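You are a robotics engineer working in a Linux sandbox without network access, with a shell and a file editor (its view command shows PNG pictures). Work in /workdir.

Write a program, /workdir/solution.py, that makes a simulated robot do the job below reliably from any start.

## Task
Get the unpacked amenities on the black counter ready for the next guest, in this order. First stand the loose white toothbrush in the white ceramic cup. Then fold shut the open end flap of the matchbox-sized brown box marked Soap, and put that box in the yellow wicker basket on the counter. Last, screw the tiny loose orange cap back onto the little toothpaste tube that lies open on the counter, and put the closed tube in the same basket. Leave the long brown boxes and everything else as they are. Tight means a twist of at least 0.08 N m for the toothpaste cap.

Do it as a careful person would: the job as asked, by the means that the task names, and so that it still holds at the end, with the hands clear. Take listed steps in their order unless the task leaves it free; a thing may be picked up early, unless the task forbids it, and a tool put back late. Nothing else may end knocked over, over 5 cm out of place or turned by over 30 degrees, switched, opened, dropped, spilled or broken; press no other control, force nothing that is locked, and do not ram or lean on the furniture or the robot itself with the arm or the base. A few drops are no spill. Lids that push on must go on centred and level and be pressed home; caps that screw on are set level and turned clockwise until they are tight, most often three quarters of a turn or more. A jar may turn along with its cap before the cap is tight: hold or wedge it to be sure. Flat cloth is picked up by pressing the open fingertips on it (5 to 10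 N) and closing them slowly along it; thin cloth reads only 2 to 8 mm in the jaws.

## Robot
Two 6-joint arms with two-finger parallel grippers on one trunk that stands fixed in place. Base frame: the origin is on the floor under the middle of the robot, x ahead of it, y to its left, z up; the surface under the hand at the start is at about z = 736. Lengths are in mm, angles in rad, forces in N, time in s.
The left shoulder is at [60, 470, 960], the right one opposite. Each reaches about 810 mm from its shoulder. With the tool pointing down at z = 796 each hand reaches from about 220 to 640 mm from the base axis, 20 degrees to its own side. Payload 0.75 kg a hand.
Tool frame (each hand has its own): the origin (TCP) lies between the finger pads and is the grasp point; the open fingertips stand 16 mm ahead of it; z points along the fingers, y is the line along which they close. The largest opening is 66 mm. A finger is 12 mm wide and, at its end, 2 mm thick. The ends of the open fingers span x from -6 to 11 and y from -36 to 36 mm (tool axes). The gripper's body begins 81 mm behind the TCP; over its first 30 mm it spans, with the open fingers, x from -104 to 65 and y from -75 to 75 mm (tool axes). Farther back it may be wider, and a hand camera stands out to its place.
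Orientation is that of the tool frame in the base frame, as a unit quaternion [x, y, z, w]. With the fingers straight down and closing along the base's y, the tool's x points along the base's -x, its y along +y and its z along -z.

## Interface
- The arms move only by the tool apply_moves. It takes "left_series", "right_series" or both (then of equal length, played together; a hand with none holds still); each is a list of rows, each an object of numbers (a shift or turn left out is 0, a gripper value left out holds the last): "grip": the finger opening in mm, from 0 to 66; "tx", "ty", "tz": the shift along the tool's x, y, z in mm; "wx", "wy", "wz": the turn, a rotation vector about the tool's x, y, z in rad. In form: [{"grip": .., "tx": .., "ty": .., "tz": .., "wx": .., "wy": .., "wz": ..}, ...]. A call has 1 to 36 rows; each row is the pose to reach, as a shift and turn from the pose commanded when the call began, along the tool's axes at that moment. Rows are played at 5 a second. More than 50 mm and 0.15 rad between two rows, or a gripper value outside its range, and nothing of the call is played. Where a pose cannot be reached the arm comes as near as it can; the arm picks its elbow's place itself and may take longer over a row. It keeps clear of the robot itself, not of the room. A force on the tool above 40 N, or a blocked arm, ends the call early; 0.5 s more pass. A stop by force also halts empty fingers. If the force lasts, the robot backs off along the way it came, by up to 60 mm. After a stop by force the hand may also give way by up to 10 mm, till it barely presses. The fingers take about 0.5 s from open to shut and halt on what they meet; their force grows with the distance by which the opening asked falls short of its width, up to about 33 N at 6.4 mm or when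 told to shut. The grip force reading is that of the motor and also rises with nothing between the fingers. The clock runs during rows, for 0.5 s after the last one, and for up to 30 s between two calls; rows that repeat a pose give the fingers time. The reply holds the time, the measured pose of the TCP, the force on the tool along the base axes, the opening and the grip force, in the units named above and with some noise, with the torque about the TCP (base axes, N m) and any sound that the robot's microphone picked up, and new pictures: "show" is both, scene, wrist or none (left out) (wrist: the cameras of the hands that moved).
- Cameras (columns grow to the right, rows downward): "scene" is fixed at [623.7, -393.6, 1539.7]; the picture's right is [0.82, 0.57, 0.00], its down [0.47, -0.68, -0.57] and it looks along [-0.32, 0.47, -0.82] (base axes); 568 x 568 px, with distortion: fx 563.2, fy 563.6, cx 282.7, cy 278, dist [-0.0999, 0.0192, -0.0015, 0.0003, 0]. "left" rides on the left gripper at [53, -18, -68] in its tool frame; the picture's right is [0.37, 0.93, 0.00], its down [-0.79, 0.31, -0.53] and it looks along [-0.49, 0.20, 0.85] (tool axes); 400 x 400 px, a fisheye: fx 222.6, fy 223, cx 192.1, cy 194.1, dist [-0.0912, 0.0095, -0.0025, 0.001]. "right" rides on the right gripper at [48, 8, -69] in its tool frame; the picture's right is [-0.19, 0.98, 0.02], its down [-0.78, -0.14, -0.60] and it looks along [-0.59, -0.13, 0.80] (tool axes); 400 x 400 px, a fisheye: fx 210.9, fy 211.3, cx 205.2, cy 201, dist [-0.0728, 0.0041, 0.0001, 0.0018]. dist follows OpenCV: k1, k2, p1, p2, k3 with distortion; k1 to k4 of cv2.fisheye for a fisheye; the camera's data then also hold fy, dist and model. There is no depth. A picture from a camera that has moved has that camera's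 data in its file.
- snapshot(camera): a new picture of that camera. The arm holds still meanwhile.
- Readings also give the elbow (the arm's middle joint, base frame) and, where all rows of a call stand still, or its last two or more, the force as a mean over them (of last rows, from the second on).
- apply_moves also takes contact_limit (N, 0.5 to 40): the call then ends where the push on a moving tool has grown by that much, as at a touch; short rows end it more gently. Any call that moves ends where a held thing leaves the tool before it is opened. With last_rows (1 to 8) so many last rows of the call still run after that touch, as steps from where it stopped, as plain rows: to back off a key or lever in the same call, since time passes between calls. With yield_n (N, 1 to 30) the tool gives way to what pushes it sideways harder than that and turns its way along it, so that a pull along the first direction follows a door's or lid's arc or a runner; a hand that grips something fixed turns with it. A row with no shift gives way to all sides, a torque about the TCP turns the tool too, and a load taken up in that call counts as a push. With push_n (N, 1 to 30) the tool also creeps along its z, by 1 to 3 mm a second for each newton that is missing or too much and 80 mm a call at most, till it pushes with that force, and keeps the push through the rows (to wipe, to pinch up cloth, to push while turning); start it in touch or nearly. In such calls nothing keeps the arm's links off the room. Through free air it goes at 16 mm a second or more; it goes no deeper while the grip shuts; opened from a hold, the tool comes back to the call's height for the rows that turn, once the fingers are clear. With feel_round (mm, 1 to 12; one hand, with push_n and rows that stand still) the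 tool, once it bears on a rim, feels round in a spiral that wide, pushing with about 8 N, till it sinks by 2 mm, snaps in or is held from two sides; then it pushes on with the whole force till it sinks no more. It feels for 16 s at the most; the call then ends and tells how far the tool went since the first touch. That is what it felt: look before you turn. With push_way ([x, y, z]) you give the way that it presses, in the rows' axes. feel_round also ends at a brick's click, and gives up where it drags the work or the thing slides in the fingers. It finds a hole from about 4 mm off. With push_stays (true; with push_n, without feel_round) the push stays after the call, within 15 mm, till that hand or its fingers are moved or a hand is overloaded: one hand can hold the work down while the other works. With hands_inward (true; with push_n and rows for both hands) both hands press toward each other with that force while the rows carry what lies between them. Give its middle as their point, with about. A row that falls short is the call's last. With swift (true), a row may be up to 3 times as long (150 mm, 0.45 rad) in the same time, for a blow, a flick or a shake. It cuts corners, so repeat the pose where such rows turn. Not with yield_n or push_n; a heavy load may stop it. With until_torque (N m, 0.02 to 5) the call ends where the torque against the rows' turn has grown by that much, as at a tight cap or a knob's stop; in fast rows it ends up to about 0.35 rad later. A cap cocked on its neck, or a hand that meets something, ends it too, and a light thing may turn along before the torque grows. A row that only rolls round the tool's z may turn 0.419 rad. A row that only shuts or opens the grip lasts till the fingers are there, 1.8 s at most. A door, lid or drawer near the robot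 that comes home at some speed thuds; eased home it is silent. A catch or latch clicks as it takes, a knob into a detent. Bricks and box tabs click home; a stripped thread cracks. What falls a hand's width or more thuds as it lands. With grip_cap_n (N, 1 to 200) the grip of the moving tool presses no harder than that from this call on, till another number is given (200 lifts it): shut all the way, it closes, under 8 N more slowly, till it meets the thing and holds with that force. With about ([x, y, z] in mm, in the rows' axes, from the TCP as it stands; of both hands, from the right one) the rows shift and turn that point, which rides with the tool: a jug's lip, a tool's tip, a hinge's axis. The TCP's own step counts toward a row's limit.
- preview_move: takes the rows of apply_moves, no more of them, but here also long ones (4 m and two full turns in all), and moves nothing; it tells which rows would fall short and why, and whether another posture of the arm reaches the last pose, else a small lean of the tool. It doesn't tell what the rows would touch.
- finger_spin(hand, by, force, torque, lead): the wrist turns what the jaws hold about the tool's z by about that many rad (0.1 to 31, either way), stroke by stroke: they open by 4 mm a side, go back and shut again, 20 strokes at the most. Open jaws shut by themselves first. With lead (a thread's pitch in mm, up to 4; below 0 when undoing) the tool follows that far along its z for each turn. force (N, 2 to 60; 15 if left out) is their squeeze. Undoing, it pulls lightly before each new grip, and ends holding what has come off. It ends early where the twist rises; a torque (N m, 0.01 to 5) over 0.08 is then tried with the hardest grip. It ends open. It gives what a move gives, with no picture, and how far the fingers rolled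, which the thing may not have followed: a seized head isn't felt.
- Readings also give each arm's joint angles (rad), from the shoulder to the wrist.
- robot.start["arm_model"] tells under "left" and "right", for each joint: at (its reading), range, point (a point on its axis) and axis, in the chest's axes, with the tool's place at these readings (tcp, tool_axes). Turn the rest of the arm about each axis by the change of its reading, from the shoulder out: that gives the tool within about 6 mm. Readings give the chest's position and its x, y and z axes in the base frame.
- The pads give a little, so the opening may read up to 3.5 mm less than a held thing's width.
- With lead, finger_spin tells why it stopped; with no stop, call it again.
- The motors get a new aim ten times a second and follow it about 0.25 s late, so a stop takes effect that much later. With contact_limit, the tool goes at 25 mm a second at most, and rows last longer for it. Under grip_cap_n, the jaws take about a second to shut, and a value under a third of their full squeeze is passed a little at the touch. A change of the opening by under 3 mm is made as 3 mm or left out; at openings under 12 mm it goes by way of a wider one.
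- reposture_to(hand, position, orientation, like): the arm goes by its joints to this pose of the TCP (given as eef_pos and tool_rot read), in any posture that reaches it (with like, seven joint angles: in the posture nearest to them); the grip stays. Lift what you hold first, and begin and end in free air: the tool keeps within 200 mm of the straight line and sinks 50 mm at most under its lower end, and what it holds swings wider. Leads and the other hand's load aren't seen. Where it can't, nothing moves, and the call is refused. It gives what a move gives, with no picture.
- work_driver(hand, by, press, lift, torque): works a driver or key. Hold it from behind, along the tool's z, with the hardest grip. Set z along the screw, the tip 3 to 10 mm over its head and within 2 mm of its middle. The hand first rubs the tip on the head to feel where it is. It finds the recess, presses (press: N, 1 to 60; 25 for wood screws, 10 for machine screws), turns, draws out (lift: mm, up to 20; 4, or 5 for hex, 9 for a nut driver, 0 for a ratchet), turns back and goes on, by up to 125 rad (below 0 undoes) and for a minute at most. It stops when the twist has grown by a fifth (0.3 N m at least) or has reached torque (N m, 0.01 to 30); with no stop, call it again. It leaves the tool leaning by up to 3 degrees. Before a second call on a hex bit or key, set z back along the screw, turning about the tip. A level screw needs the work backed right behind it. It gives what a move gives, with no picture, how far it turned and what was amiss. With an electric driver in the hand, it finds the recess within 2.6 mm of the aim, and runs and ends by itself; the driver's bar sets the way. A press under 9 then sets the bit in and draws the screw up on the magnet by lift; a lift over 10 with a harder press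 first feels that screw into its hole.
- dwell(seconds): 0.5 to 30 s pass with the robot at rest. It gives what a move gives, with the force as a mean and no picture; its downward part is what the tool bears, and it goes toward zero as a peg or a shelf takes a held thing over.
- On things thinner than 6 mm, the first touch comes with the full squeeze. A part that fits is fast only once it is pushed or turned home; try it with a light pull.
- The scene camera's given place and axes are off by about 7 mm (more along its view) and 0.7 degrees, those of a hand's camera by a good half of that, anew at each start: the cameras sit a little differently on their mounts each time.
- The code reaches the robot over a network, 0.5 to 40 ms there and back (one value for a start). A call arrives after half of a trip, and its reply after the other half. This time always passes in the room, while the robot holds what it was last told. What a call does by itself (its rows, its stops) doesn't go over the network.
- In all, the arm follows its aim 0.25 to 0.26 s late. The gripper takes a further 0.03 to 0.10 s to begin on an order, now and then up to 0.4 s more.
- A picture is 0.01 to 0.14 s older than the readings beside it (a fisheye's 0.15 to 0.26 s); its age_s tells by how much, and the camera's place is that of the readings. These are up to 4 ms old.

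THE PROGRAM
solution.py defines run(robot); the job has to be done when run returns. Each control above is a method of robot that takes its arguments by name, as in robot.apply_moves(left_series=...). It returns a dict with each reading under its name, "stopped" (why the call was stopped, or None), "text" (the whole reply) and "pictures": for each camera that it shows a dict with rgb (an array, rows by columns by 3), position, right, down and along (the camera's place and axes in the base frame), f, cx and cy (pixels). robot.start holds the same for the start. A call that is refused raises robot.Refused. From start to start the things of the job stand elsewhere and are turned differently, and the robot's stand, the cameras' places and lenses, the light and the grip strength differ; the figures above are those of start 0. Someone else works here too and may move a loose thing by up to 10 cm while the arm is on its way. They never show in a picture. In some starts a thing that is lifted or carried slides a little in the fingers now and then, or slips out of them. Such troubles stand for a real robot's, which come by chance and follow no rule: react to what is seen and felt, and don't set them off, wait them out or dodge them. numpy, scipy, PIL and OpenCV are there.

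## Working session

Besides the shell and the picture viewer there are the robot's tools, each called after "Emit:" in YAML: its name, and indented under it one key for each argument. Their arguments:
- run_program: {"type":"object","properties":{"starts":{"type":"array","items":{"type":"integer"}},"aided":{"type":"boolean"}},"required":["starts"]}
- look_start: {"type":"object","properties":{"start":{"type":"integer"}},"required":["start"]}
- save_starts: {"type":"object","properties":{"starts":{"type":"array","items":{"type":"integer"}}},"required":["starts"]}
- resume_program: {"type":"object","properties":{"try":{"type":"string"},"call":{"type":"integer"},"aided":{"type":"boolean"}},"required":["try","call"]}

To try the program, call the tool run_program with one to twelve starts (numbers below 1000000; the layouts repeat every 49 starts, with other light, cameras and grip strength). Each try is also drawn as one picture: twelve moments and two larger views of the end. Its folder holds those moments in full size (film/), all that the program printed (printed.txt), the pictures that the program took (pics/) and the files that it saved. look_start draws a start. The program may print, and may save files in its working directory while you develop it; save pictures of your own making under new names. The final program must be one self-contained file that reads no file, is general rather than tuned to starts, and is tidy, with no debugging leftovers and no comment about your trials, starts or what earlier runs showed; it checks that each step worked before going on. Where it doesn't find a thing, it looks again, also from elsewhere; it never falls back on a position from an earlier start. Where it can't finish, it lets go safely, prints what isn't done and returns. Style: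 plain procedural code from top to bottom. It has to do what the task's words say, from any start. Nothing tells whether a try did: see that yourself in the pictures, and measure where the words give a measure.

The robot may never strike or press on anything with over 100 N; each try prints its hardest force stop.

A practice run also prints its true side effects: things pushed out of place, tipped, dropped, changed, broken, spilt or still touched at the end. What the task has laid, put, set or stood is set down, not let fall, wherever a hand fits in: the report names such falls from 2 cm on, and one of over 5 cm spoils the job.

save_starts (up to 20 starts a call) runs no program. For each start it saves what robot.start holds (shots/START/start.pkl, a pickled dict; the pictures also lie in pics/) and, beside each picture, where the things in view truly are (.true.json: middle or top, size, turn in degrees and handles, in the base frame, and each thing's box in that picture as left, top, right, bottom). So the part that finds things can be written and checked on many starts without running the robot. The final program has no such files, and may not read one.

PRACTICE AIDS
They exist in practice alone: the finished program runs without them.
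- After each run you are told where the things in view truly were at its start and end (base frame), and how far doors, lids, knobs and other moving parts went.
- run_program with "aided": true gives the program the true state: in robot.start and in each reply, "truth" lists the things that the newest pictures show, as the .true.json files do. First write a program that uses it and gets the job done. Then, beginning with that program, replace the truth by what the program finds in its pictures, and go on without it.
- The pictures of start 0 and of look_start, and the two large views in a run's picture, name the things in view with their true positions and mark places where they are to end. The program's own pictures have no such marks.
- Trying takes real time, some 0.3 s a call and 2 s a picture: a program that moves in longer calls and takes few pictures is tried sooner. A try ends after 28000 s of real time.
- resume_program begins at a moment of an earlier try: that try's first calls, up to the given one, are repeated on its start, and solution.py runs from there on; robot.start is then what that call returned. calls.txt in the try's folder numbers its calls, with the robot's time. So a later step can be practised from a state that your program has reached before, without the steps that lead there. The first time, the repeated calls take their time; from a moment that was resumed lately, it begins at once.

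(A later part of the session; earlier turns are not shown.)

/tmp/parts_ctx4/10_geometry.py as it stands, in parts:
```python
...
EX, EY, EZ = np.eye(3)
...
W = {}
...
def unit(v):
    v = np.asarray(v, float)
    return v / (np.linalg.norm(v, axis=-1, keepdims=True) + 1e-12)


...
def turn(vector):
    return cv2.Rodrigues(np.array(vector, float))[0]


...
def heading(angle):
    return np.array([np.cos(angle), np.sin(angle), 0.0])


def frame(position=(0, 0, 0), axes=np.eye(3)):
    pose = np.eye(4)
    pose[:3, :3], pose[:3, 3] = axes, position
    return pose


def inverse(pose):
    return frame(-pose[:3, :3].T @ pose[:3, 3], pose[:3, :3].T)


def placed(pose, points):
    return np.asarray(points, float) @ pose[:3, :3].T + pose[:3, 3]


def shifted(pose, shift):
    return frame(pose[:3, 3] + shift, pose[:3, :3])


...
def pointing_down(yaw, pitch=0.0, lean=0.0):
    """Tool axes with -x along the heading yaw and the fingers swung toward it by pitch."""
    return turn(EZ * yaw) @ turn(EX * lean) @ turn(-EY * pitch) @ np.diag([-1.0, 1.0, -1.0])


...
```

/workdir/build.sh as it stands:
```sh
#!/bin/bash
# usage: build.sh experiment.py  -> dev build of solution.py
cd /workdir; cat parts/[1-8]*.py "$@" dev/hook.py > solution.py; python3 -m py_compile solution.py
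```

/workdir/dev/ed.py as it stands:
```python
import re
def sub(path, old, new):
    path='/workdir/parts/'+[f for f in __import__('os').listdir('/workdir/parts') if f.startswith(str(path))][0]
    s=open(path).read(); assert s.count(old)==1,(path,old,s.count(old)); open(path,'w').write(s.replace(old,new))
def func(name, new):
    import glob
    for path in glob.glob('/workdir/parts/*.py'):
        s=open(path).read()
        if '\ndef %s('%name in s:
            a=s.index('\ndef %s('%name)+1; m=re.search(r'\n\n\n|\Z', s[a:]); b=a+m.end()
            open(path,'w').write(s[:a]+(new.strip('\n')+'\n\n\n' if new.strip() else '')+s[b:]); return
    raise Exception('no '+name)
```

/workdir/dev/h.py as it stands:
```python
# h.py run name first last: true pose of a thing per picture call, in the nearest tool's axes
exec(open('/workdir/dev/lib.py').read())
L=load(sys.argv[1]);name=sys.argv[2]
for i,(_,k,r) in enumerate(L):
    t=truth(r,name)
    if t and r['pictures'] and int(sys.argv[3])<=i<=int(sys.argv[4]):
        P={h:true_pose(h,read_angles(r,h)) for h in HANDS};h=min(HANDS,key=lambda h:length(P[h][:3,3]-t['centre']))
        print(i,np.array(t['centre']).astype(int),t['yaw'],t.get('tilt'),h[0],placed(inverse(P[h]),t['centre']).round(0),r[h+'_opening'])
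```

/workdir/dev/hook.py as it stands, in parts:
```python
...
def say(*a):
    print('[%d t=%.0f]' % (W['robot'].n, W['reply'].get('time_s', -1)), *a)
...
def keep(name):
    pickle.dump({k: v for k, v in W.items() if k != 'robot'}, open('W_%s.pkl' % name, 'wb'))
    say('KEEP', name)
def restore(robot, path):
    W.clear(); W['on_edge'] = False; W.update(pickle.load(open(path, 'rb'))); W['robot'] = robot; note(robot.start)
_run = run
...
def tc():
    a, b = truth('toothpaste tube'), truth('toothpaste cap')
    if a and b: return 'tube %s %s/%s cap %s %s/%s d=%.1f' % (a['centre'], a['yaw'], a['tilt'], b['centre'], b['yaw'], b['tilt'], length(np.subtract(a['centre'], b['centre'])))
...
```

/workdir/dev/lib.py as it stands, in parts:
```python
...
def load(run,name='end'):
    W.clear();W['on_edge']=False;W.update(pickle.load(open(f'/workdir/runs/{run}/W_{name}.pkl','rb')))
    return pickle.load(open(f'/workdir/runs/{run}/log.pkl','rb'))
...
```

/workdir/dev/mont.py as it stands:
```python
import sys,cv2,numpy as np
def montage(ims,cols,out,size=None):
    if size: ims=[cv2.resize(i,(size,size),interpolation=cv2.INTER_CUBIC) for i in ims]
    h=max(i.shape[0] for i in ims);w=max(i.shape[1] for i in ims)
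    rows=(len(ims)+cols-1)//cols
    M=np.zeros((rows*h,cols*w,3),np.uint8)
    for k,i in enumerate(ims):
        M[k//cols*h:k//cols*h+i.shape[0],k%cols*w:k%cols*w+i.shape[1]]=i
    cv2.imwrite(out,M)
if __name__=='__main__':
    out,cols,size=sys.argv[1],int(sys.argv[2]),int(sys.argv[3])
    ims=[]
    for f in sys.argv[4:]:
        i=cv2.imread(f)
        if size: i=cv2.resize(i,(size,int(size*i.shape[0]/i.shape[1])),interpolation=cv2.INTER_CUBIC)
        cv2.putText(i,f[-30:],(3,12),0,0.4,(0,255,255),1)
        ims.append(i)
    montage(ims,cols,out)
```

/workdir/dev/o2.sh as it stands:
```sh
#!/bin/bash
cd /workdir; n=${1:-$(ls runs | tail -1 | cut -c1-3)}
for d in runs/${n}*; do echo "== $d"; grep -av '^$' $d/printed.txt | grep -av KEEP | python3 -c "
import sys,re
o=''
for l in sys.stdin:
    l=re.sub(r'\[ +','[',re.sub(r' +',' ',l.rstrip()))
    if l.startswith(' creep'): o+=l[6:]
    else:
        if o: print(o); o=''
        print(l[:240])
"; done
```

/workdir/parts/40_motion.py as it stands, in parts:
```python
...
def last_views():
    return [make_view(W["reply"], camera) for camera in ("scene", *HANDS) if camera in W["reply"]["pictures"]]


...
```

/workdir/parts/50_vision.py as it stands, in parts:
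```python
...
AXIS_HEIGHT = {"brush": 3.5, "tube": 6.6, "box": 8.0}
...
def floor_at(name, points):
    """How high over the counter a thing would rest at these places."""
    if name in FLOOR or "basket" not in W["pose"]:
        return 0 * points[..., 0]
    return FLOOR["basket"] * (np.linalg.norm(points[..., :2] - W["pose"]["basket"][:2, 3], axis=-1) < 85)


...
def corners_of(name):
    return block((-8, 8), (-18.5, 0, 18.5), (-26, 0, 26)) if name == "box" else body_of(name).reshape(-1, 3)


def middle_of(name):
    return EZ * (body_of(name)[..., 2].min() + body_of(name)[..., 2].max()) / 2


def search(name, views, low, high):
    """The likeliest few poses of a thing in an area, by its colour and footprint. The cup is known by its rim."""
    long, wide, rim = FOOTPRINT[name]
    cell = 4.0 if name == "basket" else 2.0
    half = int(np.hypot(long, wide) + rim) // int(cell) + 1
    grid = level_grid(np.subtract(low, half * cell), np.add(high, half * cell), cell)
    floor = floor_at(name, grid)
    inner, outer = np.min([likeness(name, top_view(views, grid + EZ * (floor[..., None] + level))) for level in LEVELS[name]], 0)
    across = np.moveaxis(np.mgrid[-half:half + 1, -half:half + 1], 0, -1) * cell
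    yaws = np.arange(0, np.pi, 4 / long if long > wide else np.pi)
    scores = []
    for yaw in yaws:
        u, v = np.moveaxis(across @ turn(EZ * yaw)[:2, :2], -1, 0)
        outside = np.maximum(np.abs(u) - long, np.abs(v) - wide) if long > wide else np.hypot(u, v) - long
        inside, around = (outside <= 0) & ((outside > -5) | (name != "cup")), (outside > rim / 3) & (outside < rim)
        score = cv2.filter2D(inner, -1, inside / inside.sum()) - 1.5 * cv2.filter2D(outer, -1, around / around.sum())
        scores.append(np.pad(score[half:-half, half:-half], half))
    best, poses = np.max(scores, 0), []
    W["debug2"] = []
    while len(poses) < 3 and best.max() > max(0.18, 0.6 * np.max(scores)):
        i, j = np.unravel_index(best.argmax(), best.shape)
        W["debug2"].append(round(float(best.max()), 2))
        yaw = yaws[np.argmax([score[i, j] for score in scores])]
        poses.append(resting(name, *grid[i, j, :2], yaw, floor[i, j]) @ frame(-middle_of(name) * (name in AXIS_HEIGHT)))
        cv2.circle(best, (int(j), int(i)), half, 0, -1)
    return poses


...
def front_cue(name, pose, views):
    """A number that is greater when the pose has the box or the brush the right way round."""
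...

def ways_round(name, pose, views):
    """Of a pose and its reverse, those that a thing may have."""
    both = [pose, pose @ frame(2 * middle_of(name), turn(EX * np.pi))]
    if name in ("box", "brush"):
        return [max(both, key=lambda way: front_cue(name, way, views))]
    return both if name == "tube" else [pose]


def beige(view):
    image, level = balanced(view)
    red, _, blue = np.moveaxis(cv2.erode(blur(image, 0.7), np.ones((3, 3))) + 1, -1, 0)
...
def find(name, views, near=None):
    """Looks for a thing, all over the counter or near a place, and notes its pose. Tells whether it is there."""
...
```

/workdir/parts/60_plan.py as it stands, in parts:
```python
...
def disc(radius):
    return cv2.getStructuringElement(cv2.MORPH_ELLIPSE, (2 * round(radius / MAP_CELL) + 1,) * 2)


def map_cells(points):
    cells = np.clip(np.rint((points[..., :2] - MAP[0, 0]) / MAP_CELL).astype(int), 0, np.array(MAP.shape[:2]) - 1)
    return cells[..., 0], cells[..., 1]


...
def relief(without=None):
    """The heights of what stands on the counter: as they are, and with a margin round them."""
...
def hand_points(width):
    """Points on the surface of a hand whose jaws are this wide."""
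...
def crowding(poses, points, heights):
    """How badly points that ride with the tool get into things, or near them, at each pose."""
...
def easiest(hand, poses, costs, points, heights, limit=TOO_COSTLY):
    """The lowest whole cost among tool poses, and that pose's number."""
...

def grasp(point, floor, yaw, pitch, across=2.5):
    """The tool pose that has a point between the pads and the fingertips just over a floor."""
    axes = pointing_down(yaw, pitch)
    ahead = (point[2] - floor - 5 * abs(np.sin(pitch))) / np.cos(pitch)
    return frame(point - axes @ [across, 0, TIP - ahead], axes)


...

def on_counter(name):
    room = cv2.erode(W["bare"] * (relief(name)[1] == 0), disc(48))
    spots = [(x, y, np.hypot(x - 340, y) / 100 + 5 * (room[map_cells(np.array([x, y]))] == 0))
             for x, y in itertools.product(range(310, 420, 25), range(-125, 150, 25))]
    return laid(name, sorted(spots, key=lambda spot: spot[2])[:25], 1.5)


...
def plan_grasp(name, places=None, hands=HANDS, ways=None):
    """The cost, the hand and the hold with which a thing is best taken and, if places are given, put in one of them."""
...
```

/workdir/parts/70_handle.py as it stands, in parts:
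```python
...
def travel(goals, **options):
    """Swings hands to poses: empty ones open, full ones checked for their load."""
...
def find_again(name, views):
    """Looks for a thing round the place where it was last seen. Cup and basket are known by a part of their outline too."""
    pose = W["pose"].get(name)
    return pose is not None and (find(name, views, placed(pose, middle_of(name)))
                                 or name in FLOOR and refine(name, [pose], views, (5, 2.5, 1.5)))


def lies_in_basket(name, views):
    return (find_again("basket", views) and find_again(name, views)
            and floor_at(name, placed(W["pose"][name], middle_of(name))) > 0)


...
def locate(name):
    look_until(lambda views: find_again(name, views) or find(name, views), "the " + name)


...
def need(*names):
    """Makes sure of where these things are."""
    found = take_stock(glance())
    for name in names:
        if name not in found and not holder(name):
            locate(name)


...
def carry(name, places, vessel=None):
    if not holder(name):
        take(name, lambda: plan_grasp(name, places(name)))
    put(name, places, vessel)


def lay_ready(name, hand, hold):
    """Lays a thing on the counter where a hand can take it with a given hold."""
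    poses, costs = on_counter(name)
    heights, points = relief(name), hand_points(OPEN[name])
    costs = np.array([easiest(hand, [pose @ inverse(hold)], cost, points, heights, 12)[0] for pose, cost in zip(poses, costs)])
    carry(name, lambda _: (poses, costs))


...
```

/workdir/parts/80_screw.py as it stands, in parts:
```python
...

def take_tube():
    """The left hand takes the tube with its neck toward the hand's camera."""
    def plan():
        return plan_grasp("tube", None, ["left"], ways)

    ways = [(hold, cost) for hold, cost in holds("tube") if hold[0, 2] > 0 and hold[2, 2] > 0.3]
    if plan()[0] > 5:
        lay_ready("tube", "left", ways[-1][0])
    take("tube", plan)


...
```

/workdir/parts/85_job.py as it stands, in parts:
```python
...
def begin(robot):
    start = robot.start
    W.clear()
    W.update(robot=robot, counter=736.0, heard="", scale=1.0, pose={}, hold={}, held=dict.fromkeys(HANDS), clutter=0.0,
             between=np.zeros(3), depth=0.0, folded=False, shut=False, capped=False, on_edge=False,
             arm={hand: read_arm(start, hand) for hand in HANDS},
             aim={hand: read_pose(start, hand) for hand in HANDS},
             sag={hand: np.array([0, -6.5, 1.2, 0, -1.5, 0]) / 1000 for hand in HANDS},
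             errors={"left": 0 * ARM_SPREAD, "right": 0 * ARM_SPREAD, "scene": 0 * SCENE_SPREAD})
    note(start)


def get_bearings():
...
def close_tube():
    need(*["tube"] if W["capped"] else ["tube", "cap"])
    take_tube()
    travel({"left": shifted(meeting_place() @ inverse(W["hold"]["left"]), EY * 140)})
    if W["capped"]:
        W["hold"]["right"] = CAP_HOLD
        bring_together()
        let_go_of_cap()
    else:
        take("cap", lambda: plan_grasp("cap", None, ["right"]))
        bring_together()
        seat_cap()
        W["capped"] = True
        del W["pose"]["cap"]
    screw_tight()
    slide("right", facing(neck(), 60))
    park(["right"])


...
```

View /tmp/a.png

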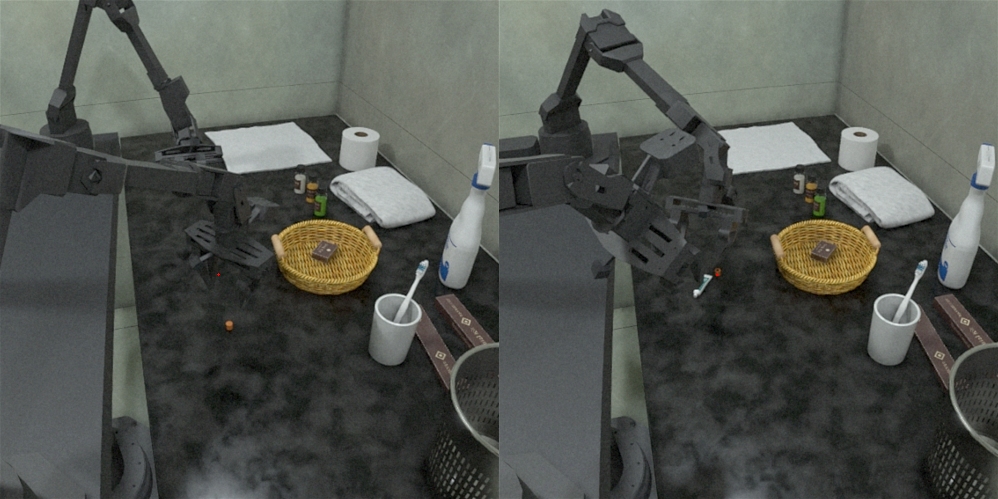

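View /tmp/b.png

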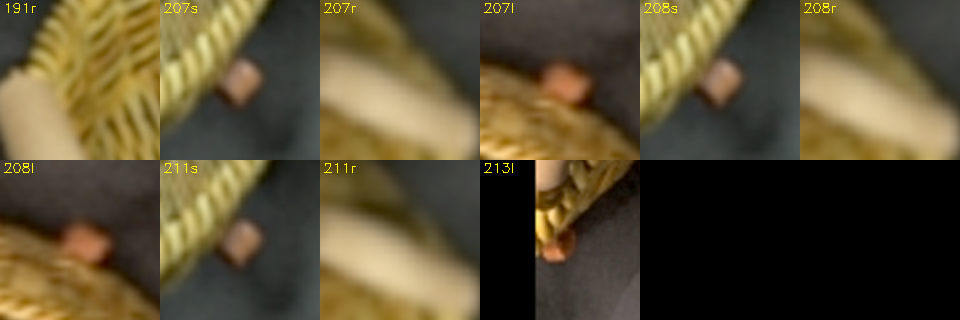

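```bash
cd /workdir && dev/o2.sh 045_start6 | cut -c1-170; cat dev/pk2.py; python3 dev/pk2.py 045_start6 130 190
```

```text
== runs/045_start6
calibration 0.3995425022175678 26
[21 t=75] Trouble: the brush is not in the right hand
 in cup 3.0
 flap -0.7264838247663616
 [69] {'heard': 'click'}
 fit [1.9 -0.5 -0.3 1.3 1.5 -0.8 0.7 -0.2 1.1 -1.8 0.7 -0.4] [-0.01 0.03] [0.97 0.96 0.82 0.92]
 fit [-0.1 -0. 0. -0.1 -0.2 0.1 0.1 -0.5 0.2 -0.2 0.3 -0.5] [-0.02 0.02] [0.97 0.96 0.82 0.92]
 fit [-0.1 -0. -0. -0. -0.1 0.5 -0.1 -0.7 1. 0.1 0.5 -0.5] [-0.02 0. ] [0.97 0.83 0.86 0.62]
 fit [-0.1 0. -0. -0. -0.1 0.1 -0. -0. 1.4 0. 0.1 -0. ] [-0.03 0. ] [0.97 0.96 0.92 0.92]
 fit [0.1 0.2 -0.1 -0.2 -0.1 0. -0. -0.4 -0. -0.1 -0.1 0.1] [-0.04 -0.01] [0.97 0.94]
[139 t=322] pushed [0. 0.] [-0.7 0.5 0.6] q0.9 F16 9.6 d=0.8 62/63
 fit [0. 0.1 0.1 0.2 -0.1 0.6 -0.2 -0.2 3.1 0.4 0.5 -0.8] [-0.02 -0.01] [0.97 0.96 0.94 0.92]
 fit [-0.1 -0.1 -0.5 0.3 0.7 0.1 -0. -0.5 -0. -0.1 -0.1 0.1] [-0.03 -0.01] [0.97 0.94]
[154 t=340] pushed [-0.3 0.1] [-1.2 0.7 0.8] q0.9 F16 9.6 d=0.8 65/63
 fit [0.2 0. 0.3 0.5 2. 0. 0.2 0.8 4. 0. 0.3 0.4] [-0.01 0. ] [0.96 0.96 0.94 0.92]
 fit [0. -0.1 -0.1 -0.1 -0.2 0.1 -0. -0.8 -0. -0.1 -0.2 0.1] [-0.03 -0.01] [0.96 0.83]
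[168 t=358] pushed [0. -0.2] [-0.3 0. 0.5] q0.9 F16 9.6 d=-0.1 65/66
 fit [0. -0.1 0.2 0.1 0.2 0.1 -0.2 -0.4 -4.6 0.2 0.2 -0.4] [-0.02 -0.03] [0.97 0.96 0.83 0.92]
 fit [0.1 0. -1.7 0.8 -0.4 -0.1 -0. 0.3 0. -0.2 0.1 -0. ] [-0.02 -0. ] [0.83 0.78]
[182 t=375] pushed [0.4 0.2] [0.5 0.4 -1.8] q0.9 F13 9.6 d=-1.9 48/66
 T-1 T-2 T-1 T-6 T-6 roll [188] {'heard': 'thud'}
 fit [-2.4 -0. -0.5 -0.6 -14.1 -0. 0. -0.3 -0. 0. -0. -0. ] [-0.03 -0.01] [0.86 0.87 0. 0.17]
[191 t=388] Trouble: the cap has come off the neck
[219 t=461] Trouble: no hand can get at the cap
Not done: screwing the cap on the tube; putting the tube in the basket
== runs/045_start61
calibration 0.425073279466487 26
 in cup 3.0
 flap -0.35728139860562047
 [54] {'heard': 'click'}
 fit [1.8 -0.8 0.8 0.7 0.9 0.2 0.2 -0.9 0.4 -1.2 -0.4 -0.8] [-0.03 -0.01] [0.96 0.96 0.87 0.89]
 fit [0.1 -0.1 0. -0.2 -0.1 -0.1 0.2 0.1 -0.1 -0. -0.2 -0. ] [-0.03 -0. ] [0.96 0.96 0.86 0.85]
 [93] {'stopped': 'stopped in row 9 (right hand): the held thing left the tool; t
[93 t=232] Trouble: stopped in row 9 (right hand): the held thing left the tool; the commanded pose is now the measured one
[121 t=300] Trouble: no hand can get at the cap
Not done: screwing the cap on the tube; putting the tube in the basket
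# pk2.py run a b : like pk, but with holds fitted at the last two-camera glance before a
exec(open('/workdir/dev/lib.py').read())
L=load(sys.argv[1]);A=aims(L);a,b=int(sys.argv[2]),int(sys.argv[3])
g=max(i for i in range(a+1) if len(L[i][2]['pictures'])==2)
W['hold']['right']=frame((1.3,0,TIP+1.8),FACE_TO_FACE);W['held']={'left':'tube','right':'cap'};W['heard']='';note(L[g][2])
measure_pair(last_views(),3,(8,5,3,2,1))
for i in range(a,b+1):
    note(L[i][2]);n=neck()
    if i==a: n0=n;q0=angles('right');print((n[:3,:3].T@(jac('right',q0)[:3]+np.cross(jac('right',q0)[3:].T,tool('right')[:3,2]*.018).T)).round(2))
    print(i,cap_on_neck().round(1),'L',(inverse(n0)@n)[:3,3].round(1),'q',((angles('right')-q0)*1e3).astype(int)[:5],'u-q',((backward('right',A[i]['right'])-angles('right'))*1e3).astype(int)[:5])
  fit [ 2.6 -0.5 -1.   1.1  1.   1.1  0.5 -1.1  2.9  0.  -1.1  0.8] [-0.02  0.  ] [0.97 0.96 0.92 0.92]
[[-0.13  0.52  0.41 -0.1  -0.16 -0.  ]
 [-0.49 -0.07 -0.22  0.1  -0.15 -0.  ]
 [-0.25 -0.19  0.05  0.    0.    0.  ]]
130 [ 0.1 -0.4  4.4] L [0. 0. 0.] q [0 0 0 0 0] u-q [  4   9  -4   7 -10]
131 [-0.4  0.6  3.5] L [0. 0. 0.] q [ 0  2 -5  0 -1] u-q [  5   8  -2   7 -10]
132 [-0.3 -0.   3. ] L [0. 0. 0.] q [ 1  3 -5  0 -2] u-q [  6   9  -4  10 -11]
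133 [-0.8 -0.4  1.6] L [0. 0. 0.] q [ 4  5 -9  1 -4] u-q [ 4  8 -1  9 -9]
134 [ 0.1 -0.4  1.3] L [0. 0. 0.] q [ 4  7 -9  1 -4] u-q [  5   8  -3   9 -10]
135 [-1.2  0.   0.4] L [0. 0. 0.] q [  6   8 -14   1  -6] u-q [ 4  8 -1  8 -9]
136 [ 0.3 -0.2 -0.3] L [0. 0. 0.] q [  6  12 -14   1  -6] u-q [ 4  7 -2 11 -9]
137 [-0.3  0.2 -0.3] L [ 0.1  0.1 -0.3] q [  6  12 -16   1  -7] u-q [  6   8  -3  10 -10]
138 [-0.7  0.6  0.1] L [ 0.7  0.1 -0.9] q [  7  13 -17   2  -8] u-q [  8   9  -5  10 -10]
139 [-1.   0.7  0.1] L [ 0.7  0.1 -0.9] q [  7  13 -17   4  -8] u-q [  8  10  -5   8 -10]
140 [ 1.4  0.1 26.7] L [ 0.7  0.1 -0.8] q [-35 -50  61 -23  26] u-q [  0 -29   9   2   0]
141 [ 1.4  0.1 26.7] L [ 0.7  0.1 -0.8] q [-35 -50  61 -23  26] u-q [  0 -29   9   2   0]
142 [ 0.1 -0.2 12.1] L [ 0.7  0.1 -0.8] q [ -9 -16  24   6   6] u-q [ 3  8 -5  0 -8]
143 [-0.4 -0.   4.7] L [ 0.7  0.1 -0.8] q [ 1  1  2 15 -2] u-q [ 1  7 -4 -3 -7]
144 [0.3 0.2 4.2] L [ 0.7  0.1 -0.8] q [ 1  3  0 15 -2] u-q [ 3  8 -6 -2 -8]
145 [-0.4  0.   2.8] L [ 0.7  0.1 -0.8] q [ 4  6 -4 15 -3] u-q [ 2  7 -5 -3 -9]
146 [-0.4  0.   2.8] L [ 0.7  0.1 -0.8] q [ 4  6 -4 15 -3] u-q [ 3  9 -7 -3 -9]
147 [-0.7  1.1  1.9] L [ 0.7  0.1 -0.8] q [ 4  9 -9 15 -5] u-q [ 3  7 -4 -3 -8]
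148 [-0.6 -0.1  1.2] L [ 0.7  0.1 -0.8] q [ 7  9 -8 16 -6] u-q [ 2  8 -5 -2 -8]
149 [-0.6 -0.1  1.2] L [ 0.7  0.1 -0.8] q [ 7  9 -8 16 -6] u-q [ 3 10 -7 -2 -8]
150 [-0.9 -0.7 -0.1] L [ 0.7  0.1 -0.8] q [ 10  11 -11  19  -8] u-q [ 0 10 -7 -4 -7]
151 [-1.2  0.6 -0.1] L [ 1.   0.4 -1.5] q [  8  15 -16  19  -9] u-q [ 1 10 -6 -5 -6]
152 [-1.2  0.8 -0.2] L [ 1.   0.4 -1.5] q [  8  16 -17  20  -8] u-q [ 3 12 -7 -3 -8]
153 [-1.2  0.7 -0.2] L [ 1.4  0.4 -1.9] q [  8  17 -17  21  -8] u-q [ 5 13 -8  0 -8]
154 [-1.1  0.7 -0.2] L [ 1.4  0.4 -1.9] q [  8  17 -17  21  -8] u-q [ 5 13 -8  0 -8]
155 [ 0.9  0.8 26.3] L [ 1.6 -0.1 -1.6] q [-31 -45  71  30  28] u-q [ -3 -26   6  -9   4]
156 [ 0.9  0.8 26.3] L [ 1.6 -0.1 -1.6] q [-31 -45  71  30  28] u-q [ -3 -26   6  -9   4]
157 [ 1.6 -1.9 12.4] L [ 1.6 -0.1 -1.6] q [-10  -1  52 113  51] u-q [ 2 11 -4  8  0]
158 [ 1.7 -0.8  5.2] L [ 1.6 -0.1 -1.6] q [ -1  18  28 120  45] u-q [ 3  9 -1 11 -8]
159 [ 2.4 -0.5  4.8] L [ 1.6 -0.1 -1.6] q [ -2  21  27 119  44] u-q [ 5  9 -3 12 -9]
160 [ 0.7 -0.3  3.3] L [ 1.6 -0.1 -1.6] q [  2  22  22 129  41] u-q [ 3  9 -2  3 -7]
161 [ 1.8 -0.7  2.3] L [ 1.6 -0.1 -1.6] q [  4  25  23 135  40] u-q [ 2 10 -4  1 -6]
162 [ 1.8 -0.8  2.3] L [ 1.6  0.  -1.6] q [  4  25  23 135  40] u-q [ 3 11 -6  1 -7]
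163 [ 2.1 -1.3  0.4] L [ 1.6  0.  -1.6] q [  7  29  19 139  37] u-q [ 0  8 -4 -1 -5]
164 [ 2.1 -1.3  0.4] L [ 1.6  0.  -1.6] q [  7  29  19 139  37] u-q [ 0 10 -7 -3 -6]
165 [ 1.4 -0.6 -0.1] L [ 1.6  0.  -1.6] q [  8  30  15 138  35] u-q [ 0 10 -8 -4 -5]
166 [ 1.4 -0.4 -0.4] L [ 1.3  0.9 -2.1] q [  8  33  11 139  34] u-q [ 2 10 -6 -4 -5]
167 [ 1.4 -0.3 -0.4] L [ 1.3  0.9 -2.2] q [  8  33  10 138  34] u-q [ 3 12 -8 -1 -6]
168 [ 1.4 -0.3 -0.4] L [ 1.3  0.9 -2.2] q [  8  33  10 138  34] u-q [ 3 12 -8 -1 -6]
169 [ 3.4  1.  25.7] L [ 1.6  0.  -1.6] q [-37 -28  84  92  65] u-q [ -1 -29  10  -1   0]
170 [ 3.4  1.  25.7] L [ 1.6  0.  -1.6] q [-37 -28  84  92  65] u-q [ -1 -29  10  -1   0]
171 [ 3.8 -0.7 10.6] L [ 1.6  0.  -1.6] q [ -7   4  49 125  42] u-q [ 0 10 -5  2  1]
172 [ 1.3 -0.3  5.1] L [ 1.6  0.  -1.6] q [ -1  20  28 129  47] u-q [ 2 12 -5  4  0]
173 [1.4 0.2 4. ] L [ 1.6  0.  -1.6] q [ -1  23  24 128  47] u-q [ 3 12 -3  7  0]
174 [ 2.2 -0.7  2.9] L [ 1.6  0.  -1.6] q [  1  26  23 134  47] u-q [ 2 12 -5  5  0]
175 [ 2.4 -0.3  1.8] L [ 1.6  0.  -1.6] q [  1  30  19 133  47] u-q [ 2 11 -4  5 -1]
176 [ 2.6 -0.5  0.2] L [ 1.6  0.  -1.6] q [  3  35  14 133  47] u-q [ 1  7 -2  5 -2]
177 [ 2.6 -0.5  0.2] L [ 1.6  0.  -1.6] q [  3  35  14 133  47] u-q [ 2  8 -5  4 -3]
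178 [ 0.8 -0.3 -0.6] L [ 1.8 -0.2 -1.4] q [  5  35  11 134  46] u-q [ 1 10 -4  3 -4]
179 [ 1.9 -0.2 -1.2] L [ 1.7  0.  -1.4] q [  4  38  10 134  46] u-q [ 2 10 -4  5 -4]
180 [ 1.3 -0.5 -2.6] L [ 1.7  0.  -1.4] q [  7  41   4 134  47] u-q [ 1  9 -2  6 -5]
181 [ 1.7 -0.1 -4. ] L [ 1.7  0.  -1.4] q [  8  46   0 136  46] u-q [ 1  8 -1  4 -5]
182 [ 1.7 -0.1 -4. ] L [ 1.7  0.  -1.4] q [  8  46   0 136  46] u-q [ 1  8 -1  4 -5]
183 [ 3.   0.4 -4.7] L [ 1.7  0.  -1.4] q [ 10  46   0 134  39] u-q [1 6 0 9 0]
184 [ 2.9 -0.1 -4.5] L [ 1.6  0.9 -2. ] q [ 13  45   0 144  38] u-q [ 0  4  0 -1 -1]
185 [ 4.  -0.1 -5.1] L [ 1.7  0.4 -1.7] q [ 13  46   0 139  37] u-q [ 1  1  0  2 -3]
186 [ 5.5 -0.6 -5.8] L [ 1.8  0.2 -1.6] q [ 14  46  -4 124  33] u-q [ 1  0  0 12 -1]
187 [ 6.3 -0.8 -6. ] L [ 1.8  0.2 -1.6] q [ 14  46  -3 128  31] u-q [ 0  0 -2  4  0]
188 [ 6.9 -1.2 -5.9] L [ 1.8  0.5 -1.4] q [ 14  45  -3 124  29] u-q [ 0  0 -3  8  1]
189 [ 4.3  0.  12.9] L [ 1.8  0.5 -1.4] q [ -6 -10  54 118  27] u-q [  0 -32  12   4  -4]
190 [-0.5 -0.8 14. ] L [ 1.7  0.5 -1.3] q [ -6 -15  59 124  25] u-q [  0 -27   7   0   0]
```

```bash
cd /workdir && python3 dev/h.py 045_start9 "soap box" 28 50; python3 dev/h.py 045_start4 "toothpaste tube" 60 90 | head -12; cp -r parts /tmp/parts_ctx6a; python3 - <<'E'
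import glob,json
T=[]
for f in sorted(glob.glob('/workdir/shots/*/pics/*scene*.true.json')+glob.glob('/workdir/shots/*/*scene*.true.json')):
    J=json.load(open(f));J=J if isinstance(J,list) else J.get('things',J)
    T.append([t.get('tilt') for t in J if t['name']=='toothpaste cap'])
print(T)
E
python3 - <<'E'
exec(open('/workdir/dev/ed.py').read())
func('resting','''
def resting(name, x, y, yaw, floor=0.0, tipped=0):
    """The pose of a thing with its middle over a spot of a level floor. What stands may be tipped by some quarter turns."""
    height, quarters = (AXIS_HEIGHT[name], 1) if name in AXIS_HEIGHT else (middle_of(name)[2], tipped)
    return frame((x, y, W["counter"] + floor + height), turn(EZ * yaw) @ turn(EY * quarters * np.pi / 2)) @ frame(-middle_of(name))
''')
sub(50,'''resting(name, *grid[i, j, :2], yaw, floor[i, j]) @ frame(-middle_of(name) * (name in AXIS_HEIGHT)))''','''resting(name, *grid[i, j, :2], yaw, floor[i, j]))''')
sub(50,'''def search(name''','''def place_of(name):
    return placed(W["pose"][name], middle_of(name))


def search(name''')
func('ways_round','''
def ways_round(name, pose, views):
    """Of a pose and its reverse, those that a thing may have. The cap is taken to be turned as it last was."""
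    both = [pose, pose @ frame(2 * middle_of(name), turn(EX * np.pi))]
    if name in ("box", "brush"):
        return [max(both, key=lambda way: front_cue(name, way, views))]
    if name == "cap":
        return [frame(placed(pose, middle_of(name)), W["pose"].get(name, pose)[:3, :3]) @ frame(-middle_of(name))]
    return both if name == "tube" else [pose]
''')
func('holds','''
def holds(name, pitches=(-39, -32, -25, 0, 20, 35, 45)):
    """Ways to hold a thing as it rests: its pose in the tool's axes, and a cost."""
    along, gap, across, yaws, cost = {
        "brush": (25, 0, 2.5, (0, 180), 3), "tube": (-23, 0.5, 2.5, (0, 180), 0.5), "box": (0, 3, 2.5, (90, 270), 0.5),
        "cap": (middle_of("cap")[2], 1.8, 1.3, range(0, 360, 90 if W["tipped"] == 1 else 24), 0.5)}[name]
    pose = resting(name, 0, 0, 0, tipped=W["tipped"])
    return [(inverse(grasp(placed(pose, EZ * along), W["counter"] + gap, yaw, pitch, across)) @ pose, cost * pitch ** 2)
            for yaw in np.radians(yaws) for pitch in np.radians(pitches)]
''')
sub(60,'def grasp(point, floor, yaw, pitch, across=2.5):','def grasp(point, floor, yaw, pitch, across):')
func('laid','''
def laid(name, spots, floor, tilts=(0,), tipped=0):
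    """Poses and costs of a thing that is about to be let go just over spots of a floor."""
    poses, costs, heights = [], [], relief(name)
    for tilt, yaw in itertools.product(np.radians(tilts), np.radians(range(0, 360, 15))):
        settled = np.array([resting(name, x, y, yaw, floor) for x, y, _ in spots])
        pose = resting(name, 0, 0, yaw, tipped=tipped) @ frame(axes=turn((EZ if name == "box" else EY) * tilt))
        pose = shifted(pose, -placed(pose, middle_of(name)))
        height = W["counter"] + floor - placed(pose, corners_of(name))[:, 2].min()
        poses += [shifted(pose, (x, y, height)) for x, y, _ in spots]
        costs.append(np.array(spots)[:, 2] + 8 * tilt ** 2 + crowding(settled, corners_of(name), heights))
    return np.array(poses), np.concatenate(costs)
''')
func('on_counter','''
def on_counter(name, tilts=(0,), tipped=0):
    room = cv2.erode(W["bare"] * (relief(name)[1] == 0), disc(48))
    spots = [(x, y, np.hypot(x - 340, y) / 100 + 5 * (room[map_cells(np.array([x, y]))] == 0))
             for x, y in itertools.product(range(310, 420, 25), range(-125, 150, 25))]
    return laid(name, sorted(spots, key=lambda spot: spot[2])[:25], 1.5, tilts, tipped)
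''')
sub(70,'''(find(name, views, placed(pose, middle_of(name)))
                                 or name''','''(find(name, views, place_of(name)) or name''')
func('lies_in_basket','''
def lies_in_basket(name, views):
    return find_again("basket", views) and find_again(name, views) and floor_at(name, place_of(name)) > 0
''')
sub(70,'poses, costs = on_counter(name)\n','poses, costs = on_counter(name, tipped=W["tipped"])\n')
sub(85,'on_edge=False,','on_edge=False, tipped=0,')
sub(85,'''plan_grasp("cap", None, ["right"]))''','''plan_grasp("cap", None, ["right"], holds("cap", [0])))''')
sub(80,'''def take_tube():''','''def look_round(name):
    """Close pictures of a thing from three sides."""
    middle, views = place_of(name), []
    hand = "left" if middle[1] > 0 else "right"
    poses = np.array([frame(middle + 15 * EZ, pointing_down(yaw, pitch, lean)) @ frame(-30 * EZ) for yaw, pitch, lean in
                      itertools.product(np.radians(range(0, 360, 20)), (-0.6, -0.3, 0, 0.3, 0.6), (-0.6, -0.3, 0, 0.3, 0.6))])
    toward_camera = unit(poses[:, :3] @ (50, 0, -68, 1) - middle)
    for side in np.radians((180, 60, -60)):
        _, k = easiest(hand, poses, 15 * (1 - toward_camera @ unit(heading(side) + EZ)), hand_points(66), relief(name))
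        if k is not None:
            travel({hand: poses[k]}, show="wrist")
            views += last_views()
    return views


def take_tube():''')
E
sed -i "s/W\['on_edge'\] = False;/W['on_edge'] = False; W['tipped'] = 0;/" dev/hook.py; sed -i "s/W\['on_edge'\]=False;W.update/W['on_edge']=False;W['tipped']=0;W.update/" dev/lib.py
cat > exp/e33.py <<'E'
def run(robot):
    begin(robot); get_bearings(); need('cap')
    for k, to in enumerate((1, 2, 1, 0, None)):
        n = robot.n
        look_round('cap')
        say('LOOK', n + 1, robot.n, W['tipped'], tc(), W['pose']['cap'][:3, 2].round(2), place_of('cap').round())
        keep('c%d' % k)
        if to is None: break
        t = time.process_time()
        places = on_counter('cap', (-20, 0, 20), to)
        cost, hand, hold = plan_grasp('cap', places)
        say('plan', cost, hand, time.process_time() - t)
        if cost > 12:
            lay_ready('cap', 'right', min(holds('cap'), key=lambda w: w[0][2, 2] * (1 if to < W['tipped'] else -1))[0])
            places = on_counter('cap', (-20, 0, 20), to)
        carry('cap', lambda _: places)
        z = W['pose']['cap'][:3, 2]
        say('put', z.round(2), W['hold'])  if 0 else None
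        W['tipped'] = to
        W['pose']['cap'] = resting('cap', *place_of('cap')[:2], np.arctan2(z[1], z[0]), tipped=to)
        locate('cap')
E
./build.sh exp/e33.py
```

```text
32 [435 109 750] -84.0 0 l [-12. -44. 319.] 65.9
33 [435 109 750] -84.0 0 l [-12. -44. 319.] 65.9
35 [435 109 750] -84.0 0 l [21. -6. 78.] 65.9
36 [435 109 750] -84.0 0 l [15. -6. 61.] 65.9
37 [435 109 750] -84.0 0 l [11. -6. 49.] 65.9
46 [435 115 750] -87.0 0 l [15. -2. 67.] 46.1
66 [358 -98 734] -2.0 90 r [  74. -117.   61.] 66.0
67 [358 -98 734] -2.0 90 r [  63. -118.   31.] 66.0
68 [358 -98 734] -2.0 90 r [  59. -118.   15.] 66.0
79 [358 -98 734] -2.0 90 r [ 40.  91. 290.] 66.0
81 [358 -98 734] -2.0 90 r [  73. -122.   62.] 66.0
82 [358 -98 734] -2.0 90 r [  65. -121.   34.] 66.0
83 [358 -98 734] -2.0 90 r [  58. -121.   16.] 66.0
90 [358 -98 734] -2.0 90 r [211.   4. -20.] 52.8
[[0], [0], [0], [0], [0], [0], [0], [0], [0], [0], [0], [0], [0], [0], [0], [0], [0], [0], [0], [0]]
```

Emit:
run_program:
  starts: [1,7,13,14]
  aided: true

```text
start 1: the program ran to its end; ended at 122 s after 37 calls; force stops 1, the hardest at 40 N; side effects: none; picture: runs/046_start1/film.png
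truly, at the start (base frame, mm): toothbrush middle [465.0, -210.0, 740.0], turned 110.0 degrees; toothbrush cup top [607.0, -216.0, 739.0], turned -106.0 degrees; right end flap middle [412.0, 103.0, 755.0], turned to 128.4 degrees (shut 0.0, open 165.0); soap box middle [409.0, 135.0, 741.0], turned -84.0 degrees; counter basket middle [589.0, 8.0, 768.0], turned -112.0 degrees; toothpaste tube middle [398.0, -69.0, 740.0], turned -3.0 degrees; toothpaste cap middle [354.0, -91.0, 739.0], turned -65.0 degrees; toothbrush cup middle [607.0, -216.0, 783.0], turned -106.0 degrees; left end flap middle [406.0, 160.0, 741.0], turned to -0.0 degrees (shut 0.0, open 165.0); left end flap middle [695.0, -172.0, 739.0], turned to -0.0 degrees (shut 0.0, open 165.0)
truly, at the end (base frame, mm): toothbrush middle [465.0, -210.0, 740.0], turned 110.0 degrees; right end flap middle [412.0, 103.0, 755.0], turned to 128.4 degrees (shut 0.0, open 165.0); soap box middle [409.0, 135.0, 741.0], turned -84.0 degrees; counter basket middle [589.0, 8.0, 768.0], turned -112.0 degrees; toothpaste tube middle [398.0, -69.0, 740.0], turned -3.0 degrees; toothpaste cap middle [331.0, 2.0, 739.0], turned -150.0 degrees; left end flap middle [406.0, 160.0, 741.0], turned to -0.0 degrees (shut 0.0, open 165.0); toothbrush cup middle [607.0, -216.0, 783.0], turned -106.0 degrees; shampoo bottle cap middle [677.0, 184.0, 801.0], turned -137.0 degrees; left end flap middle [695.0, -172.0, 739.0], turned to -0.0 degrees (shut 0.0, open 165.0); small shampoo bottle middle [677.0, 184.0, 769.0], turned -137.0 degrees; body wash bottle cap middle [686.0, 247.0, 801.0], turned -37.0 degrees; small body wash bottle middle [686.0, 247.0, 769.0], turned -37.0 degrees; comb box middle [689.0, -268.0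, 739.0], turned 87.0 degrees; right end flap middle [760.0, -166.0, 742.0], turned to -0.0 degrees (shut 0.0, open 165.0)
truly, parts that move: right end flap turns from 0 (shut) to 165 (open) degrees: 128.4 at the start, 128.4 to 128.4 on the way, 128.4 at the end; left end flap turns from 0 (shut) to 165 (open) degrees: -0 at the start, -0 to -0 on the way, -0 at the end; left end flap turns from 0 (shut) to 165 (open) degrees: -0 at the start, -0 to -0 on the way, -0 at the end; left end flap turns from 0 (shut) to 165 (open) degrees: -0 at the start, -0 to -0 on the way, -0 at the end; right end flap turns from 0 (shut) to 165 (open) degrees: 128.4 at the start, 128.4 to 128.4 on the way, 128.4 at the end; right end flap turns from 0 (shut) to 165 (open) degrees: -0 at the start, -0 to -0 on the way, -0 at the end; middle drawer slides from 0 (shut) to 380 (open) mm: 0 at the start, 0 to 0 on the way, 0 at the end

start 7: the program ran to its end; ended at 345 s after 116 calls; force stops 0; side effects: none; picture: runs/046_start7/film.png
truly, at the start (base frame, mm): toothbrush middle [365.0, -212.0, 735.0], turned -153.0 degrees; toothbrush cup top [595.0, -193.0, 735.0], turned -83.0 degrees; right end flap middle [353.0, 98.0, 749.0], turned to 118.2 degrees (shut 0.0, open 165.0); soap box middle [351.0, 131.0, 737.0], turned -87.0 degrees; counter basket middle [502.0, -10.0, 764.0], turned 19.0 degrees; toothpaste tube middle [373.0, -75.0, 735.0], turned 6.0 degrees; toothpaste cap middle [339.0, -108.0, 734.0], turned -58.0 degrees; toothbrush cup middle [595.0, -193.0, 779.0], turned -83.0 degrees; shampoo bottle cap middle [611.0, 213.0, 797.0], turned -69.0 degrees; body wash bottle cap middle [596.0, 295.0, 797.0], turned -67.0 degrees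; small shampoo bottle middle [611.0, 213.0, 765.0], turned -69.0 degrees; lotion bottle cap middle [579.0, 362.0, 797.0], turned -62.0 degrees; small body wash bottle middle [596.0, 295.0, 765.0], turned -67.0 degrees; small lotion bottle middle [579.0, 362.0, 765.0], turned -62.0 degrees
truly, at the end (base frame, mm): toothbrush middle [365.0, -212.0, 735.0], turned -153.0 degrees; toothbrush cup top [595.0, -193.0, 735.0], turned -83.0 degrees; right end flap middle [353.0, 98.0, 749.0], turned to 118.2 degrees (shut 0.0, open 165.0); soap box middle [351.0, 131.0, 737.0], turned -87.0 degrees; counter basket middle [502.0, -10.0, 764.0], turned 19.0 degrees; toothpaste tube middle [373.0, -75.0, 735.0], turned 6.0 degrees; toothpaste cap middle [313.0, -2.0, 734.0], turned -16.0 degrees; soap bar middle [351.0, 131.0, 736.0], turned -87.0 degrees; left end flap middle [350.0, 157.0, 736.0], turned to -0.0 degrees (shut 0.0, open 165.0); toothbrush cup middle [595.0, -193.0, 779.0], turned -83.0 degrees; body wash bottle cap middle [596.0, 295.0, 797.0], turned -67.0 degrees; lotion bottle cap middle [579.0, 362.0, 797.0], turned -62.0 degrees; shampoo bottle cap middle [611.0, 213.0, 797.0], turned -69.0 degrees; small shampoo bottle middle [611.0, 213.0, 765.0], turned -69.0 degrees; small body wash bottle middle [596.0, 295.0, 765.0], turned -67.0 degrees; small lotion bottle middle [579.0, 362.0, 765.0], turned -62.0 degrees
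truly, parts that move: right end flap turns from 0 (shut) to 165 (open) degrees: 118.2 at the start, 118.2 to 118.2 on the way, 118.2 at the end; left end flap turns from 0 (shut) to 165 (open) degrees: -0 at the start, -0 to -0 on the way, -0 at the end; left end flap turns from 0 (shut) to 165 (open) degrees: -0 at the start, -0 to -0 on the way, -0 at the end; left end flap turns from 0 (shut) to 165 (open) degrees: -0 at the start, -0 to -0 on the way, -0 at the end

start 13: the program ran to its end; ended at 326 s after 113 calls; force stops 0; side effects: none; picture: runs/046_start13/film.png
truly, at the start (base frame, mm): toothbrush middle [313.0, -198.0, 748.0], turned 11.0 degrees; toothbrush cup top [534.0, -247.0, 748.0], turned -86.0 degrees; right end flap middle [313.0, 84.0, 763.0], turned to 129.2 degrees (shut 0.0, open 165.0); soap box middle [323.0, 115.0, 750.0], turned -107.0 degrees; counter basket middle [519.0, -17.0, 777.0], turned 136.0 degrees; toothpaste tube middle [339.0, -97.0, 749.0], turned -1.0 degrees; toothpaste cap middle [307.0, -100.0, 747.0], turned -47.0 degrees; soap bar middle [323.0, 115.0, 749.0], turned -107.0 degrees; toothbrush cup middle [534.0, -247.0, 792.0], turned -86.0 degrees; shampoo bottle cap middle [603.0, 159.0, 810.0], turned -102.0 degrees
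truly, at the end (base frame, mm): toothbrush middle [313.0, -198.0, 748.0], turned 11.0 degrees; toothbrush cup top [534.0, -247.0, 748.0], turned -86.0 degrees; right end flap middle [313.0, 84.0, 763.0], turned to 129.2 degrees (shut 0.0, open 165.0); soap box middle [323.0, 115.0, 750.0], turned -107.0 degrees; counter basket middle [519.0, -17.0, 777.0], turned 136.0 degrees; toothpaste tube middle [339.0, -97.0, 749.0], turned -1.0 degrees; toothpaste cap middle [308.0, -3.0, 747.0], turned 26.0 degrees; left end flap middle [330.0, 140.0, 749.0], turned to -0.0 degrees (shut 0.0, open 165.0); toothbrush cup middle [534.0, -247.0, 792.0], turned -86.0 degrees; small shampoo bottle middle [603.0, 159.0, 778.0], turned -102.0 degrees; shampoo bottle cap middle [603.0, 159.0, 810.0], turned -102.0 degrees; lotion bottle cap middle [602.0, 293.0, 810.0], turned -68.0 degrees; body wash bottle cap middle [620.0, 224.0, 810.0], turned -30.0 degrees; small lotion bottle middle [602.0, 293.0, 778.0], turned -68.0 degrees; small body wash bottle middle [620.0, 224.0, 778.0], turned -30.0 degrees; comb box middle [636.0, -280.0, 747.0], turned 87.0 degrees
truly, parts that move: right end flap turns from 0 (shut) to 165 (open) degrees: 129.2 at the start, 129.2 to 129.2 on the way, 129.2 at the end; left end flap turns from 0 (shut) to 165 (open) degrees: -0 at the start, -0 to -0 on the way, -0 at the end

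start 14: the program ran to its end; ended at 122 s after 37 calls; force stops 1, the hardest at 40 N; side effects: none; picture: runs/046_start14/film.png
truly, at the start (base frame, mm): toothbrush middle [460.0, -163.0, 747.0], turned -168.0 degrees; toothbrush cup top [608.0, -247.0, 747.0], turned -102.0 degrees; right end flap middle [377.0, 63.0, 763.0], turned to 136.3 degrees (shut 0.0, open 165.0); soap box middle [371.0, 95.0, 749.0], turned -79.0 degrees; counter basket middle [599.0, 33.0, 776.0], turned -7.0 degrees; toothpaste tube middle [387.0, -97.0, 748.0], turned 2.0 degrees; soap bar middle [371.0, 95.0, 748.0], turned -79.0 degrees; toothpaste cap middle [353.0, -115.0, 747.0], turned -87.0 degrees; shampoo bottle cap middle [631.0, 187.0, 809.0], turned -123.0 degrees; small shampoo bottle middle [631.0, 187.0, 777.0], turned -123.0 degrees; body wash bottle cap middle [636.0, 252.0, 809.0], turned -103.0 degrees; small body wash bottle middle [636.0, 252.0, 777.0], turned -103.0 degrees; lotion bottle cap middle [635.0, 327.0, 809.0], turned -84.0 degrees; small lotion bottle middle [635.0, 327.0, 777.0], turned -84.0 degrees; toothbrush cup middle [608.0, -247.0, 791.0], turned -102.0 degrees
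truly, at the end (base frame, mm): toothbrush middle [460.0, -163.0, 747.0], turned -168.0 degrees; toothbrush cup top [608.0, -247.0, 747.0], turned -102.0 degrees; right end flap middle [377.0, 63.0, 763.0], turned to 136.3 degrees (shut 0.0, open 165.0); soap box middle [371.0, 95.0, 749.0], turned -79.0 degrees; counter basket middle [599.0, 33.0, 776.0], turned -7.0 degrees; toothpaste tube middle [387.0, -97.0, 748.0], turned 2.0 degrees; toothpaste cap middle [334.0, 1.0, 747.0], turned -150.0 degrees; left end flap middle [366.0, 120.0, 748.0], turned to -0.0 degrees (shut 0.0, open 165.0); shampoo bottle cap middle [631.0, 187.0, 809.0], turned -123.0 degrees; toothbrush cup middle [608.0, -247.0, 791.0], turned -102.0 degrees; small shampoo bottle middle [631.0, 187.0, 777.0], turned -123.0 degrees; body wash bottle cap middle [636.0, 252.0, 809.0], turned -103.0 degrees; small body wash bottle middle [636.0, 252.0, 777.0], turned -103.0 degrees; comb box middle [692.0, -263.0, 747.0], turned 91.0 degrees; lotion bottle cap middle [635.0, 327.0, 809.0], turned -84.0 degrees; small lotion bottle middle [635.0, 327.0, 777.0], turned -84.0 degrees
truly, parts that move: right end flap turns from 0 (shut) to 165 (open) degrees: 136.3 at the start, 136.3 to 136.3 on the way, 136.3 at the end; left end flap turns from 0 (shut) to 165 (open) degrees: -0 at the start, -0 to -0 on the way, -0 at the end; right cabinet door turns from 0 (shut) to 100 (open) degrees: 0 at the start, 0 to 0 on the way, 0 at the end
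```

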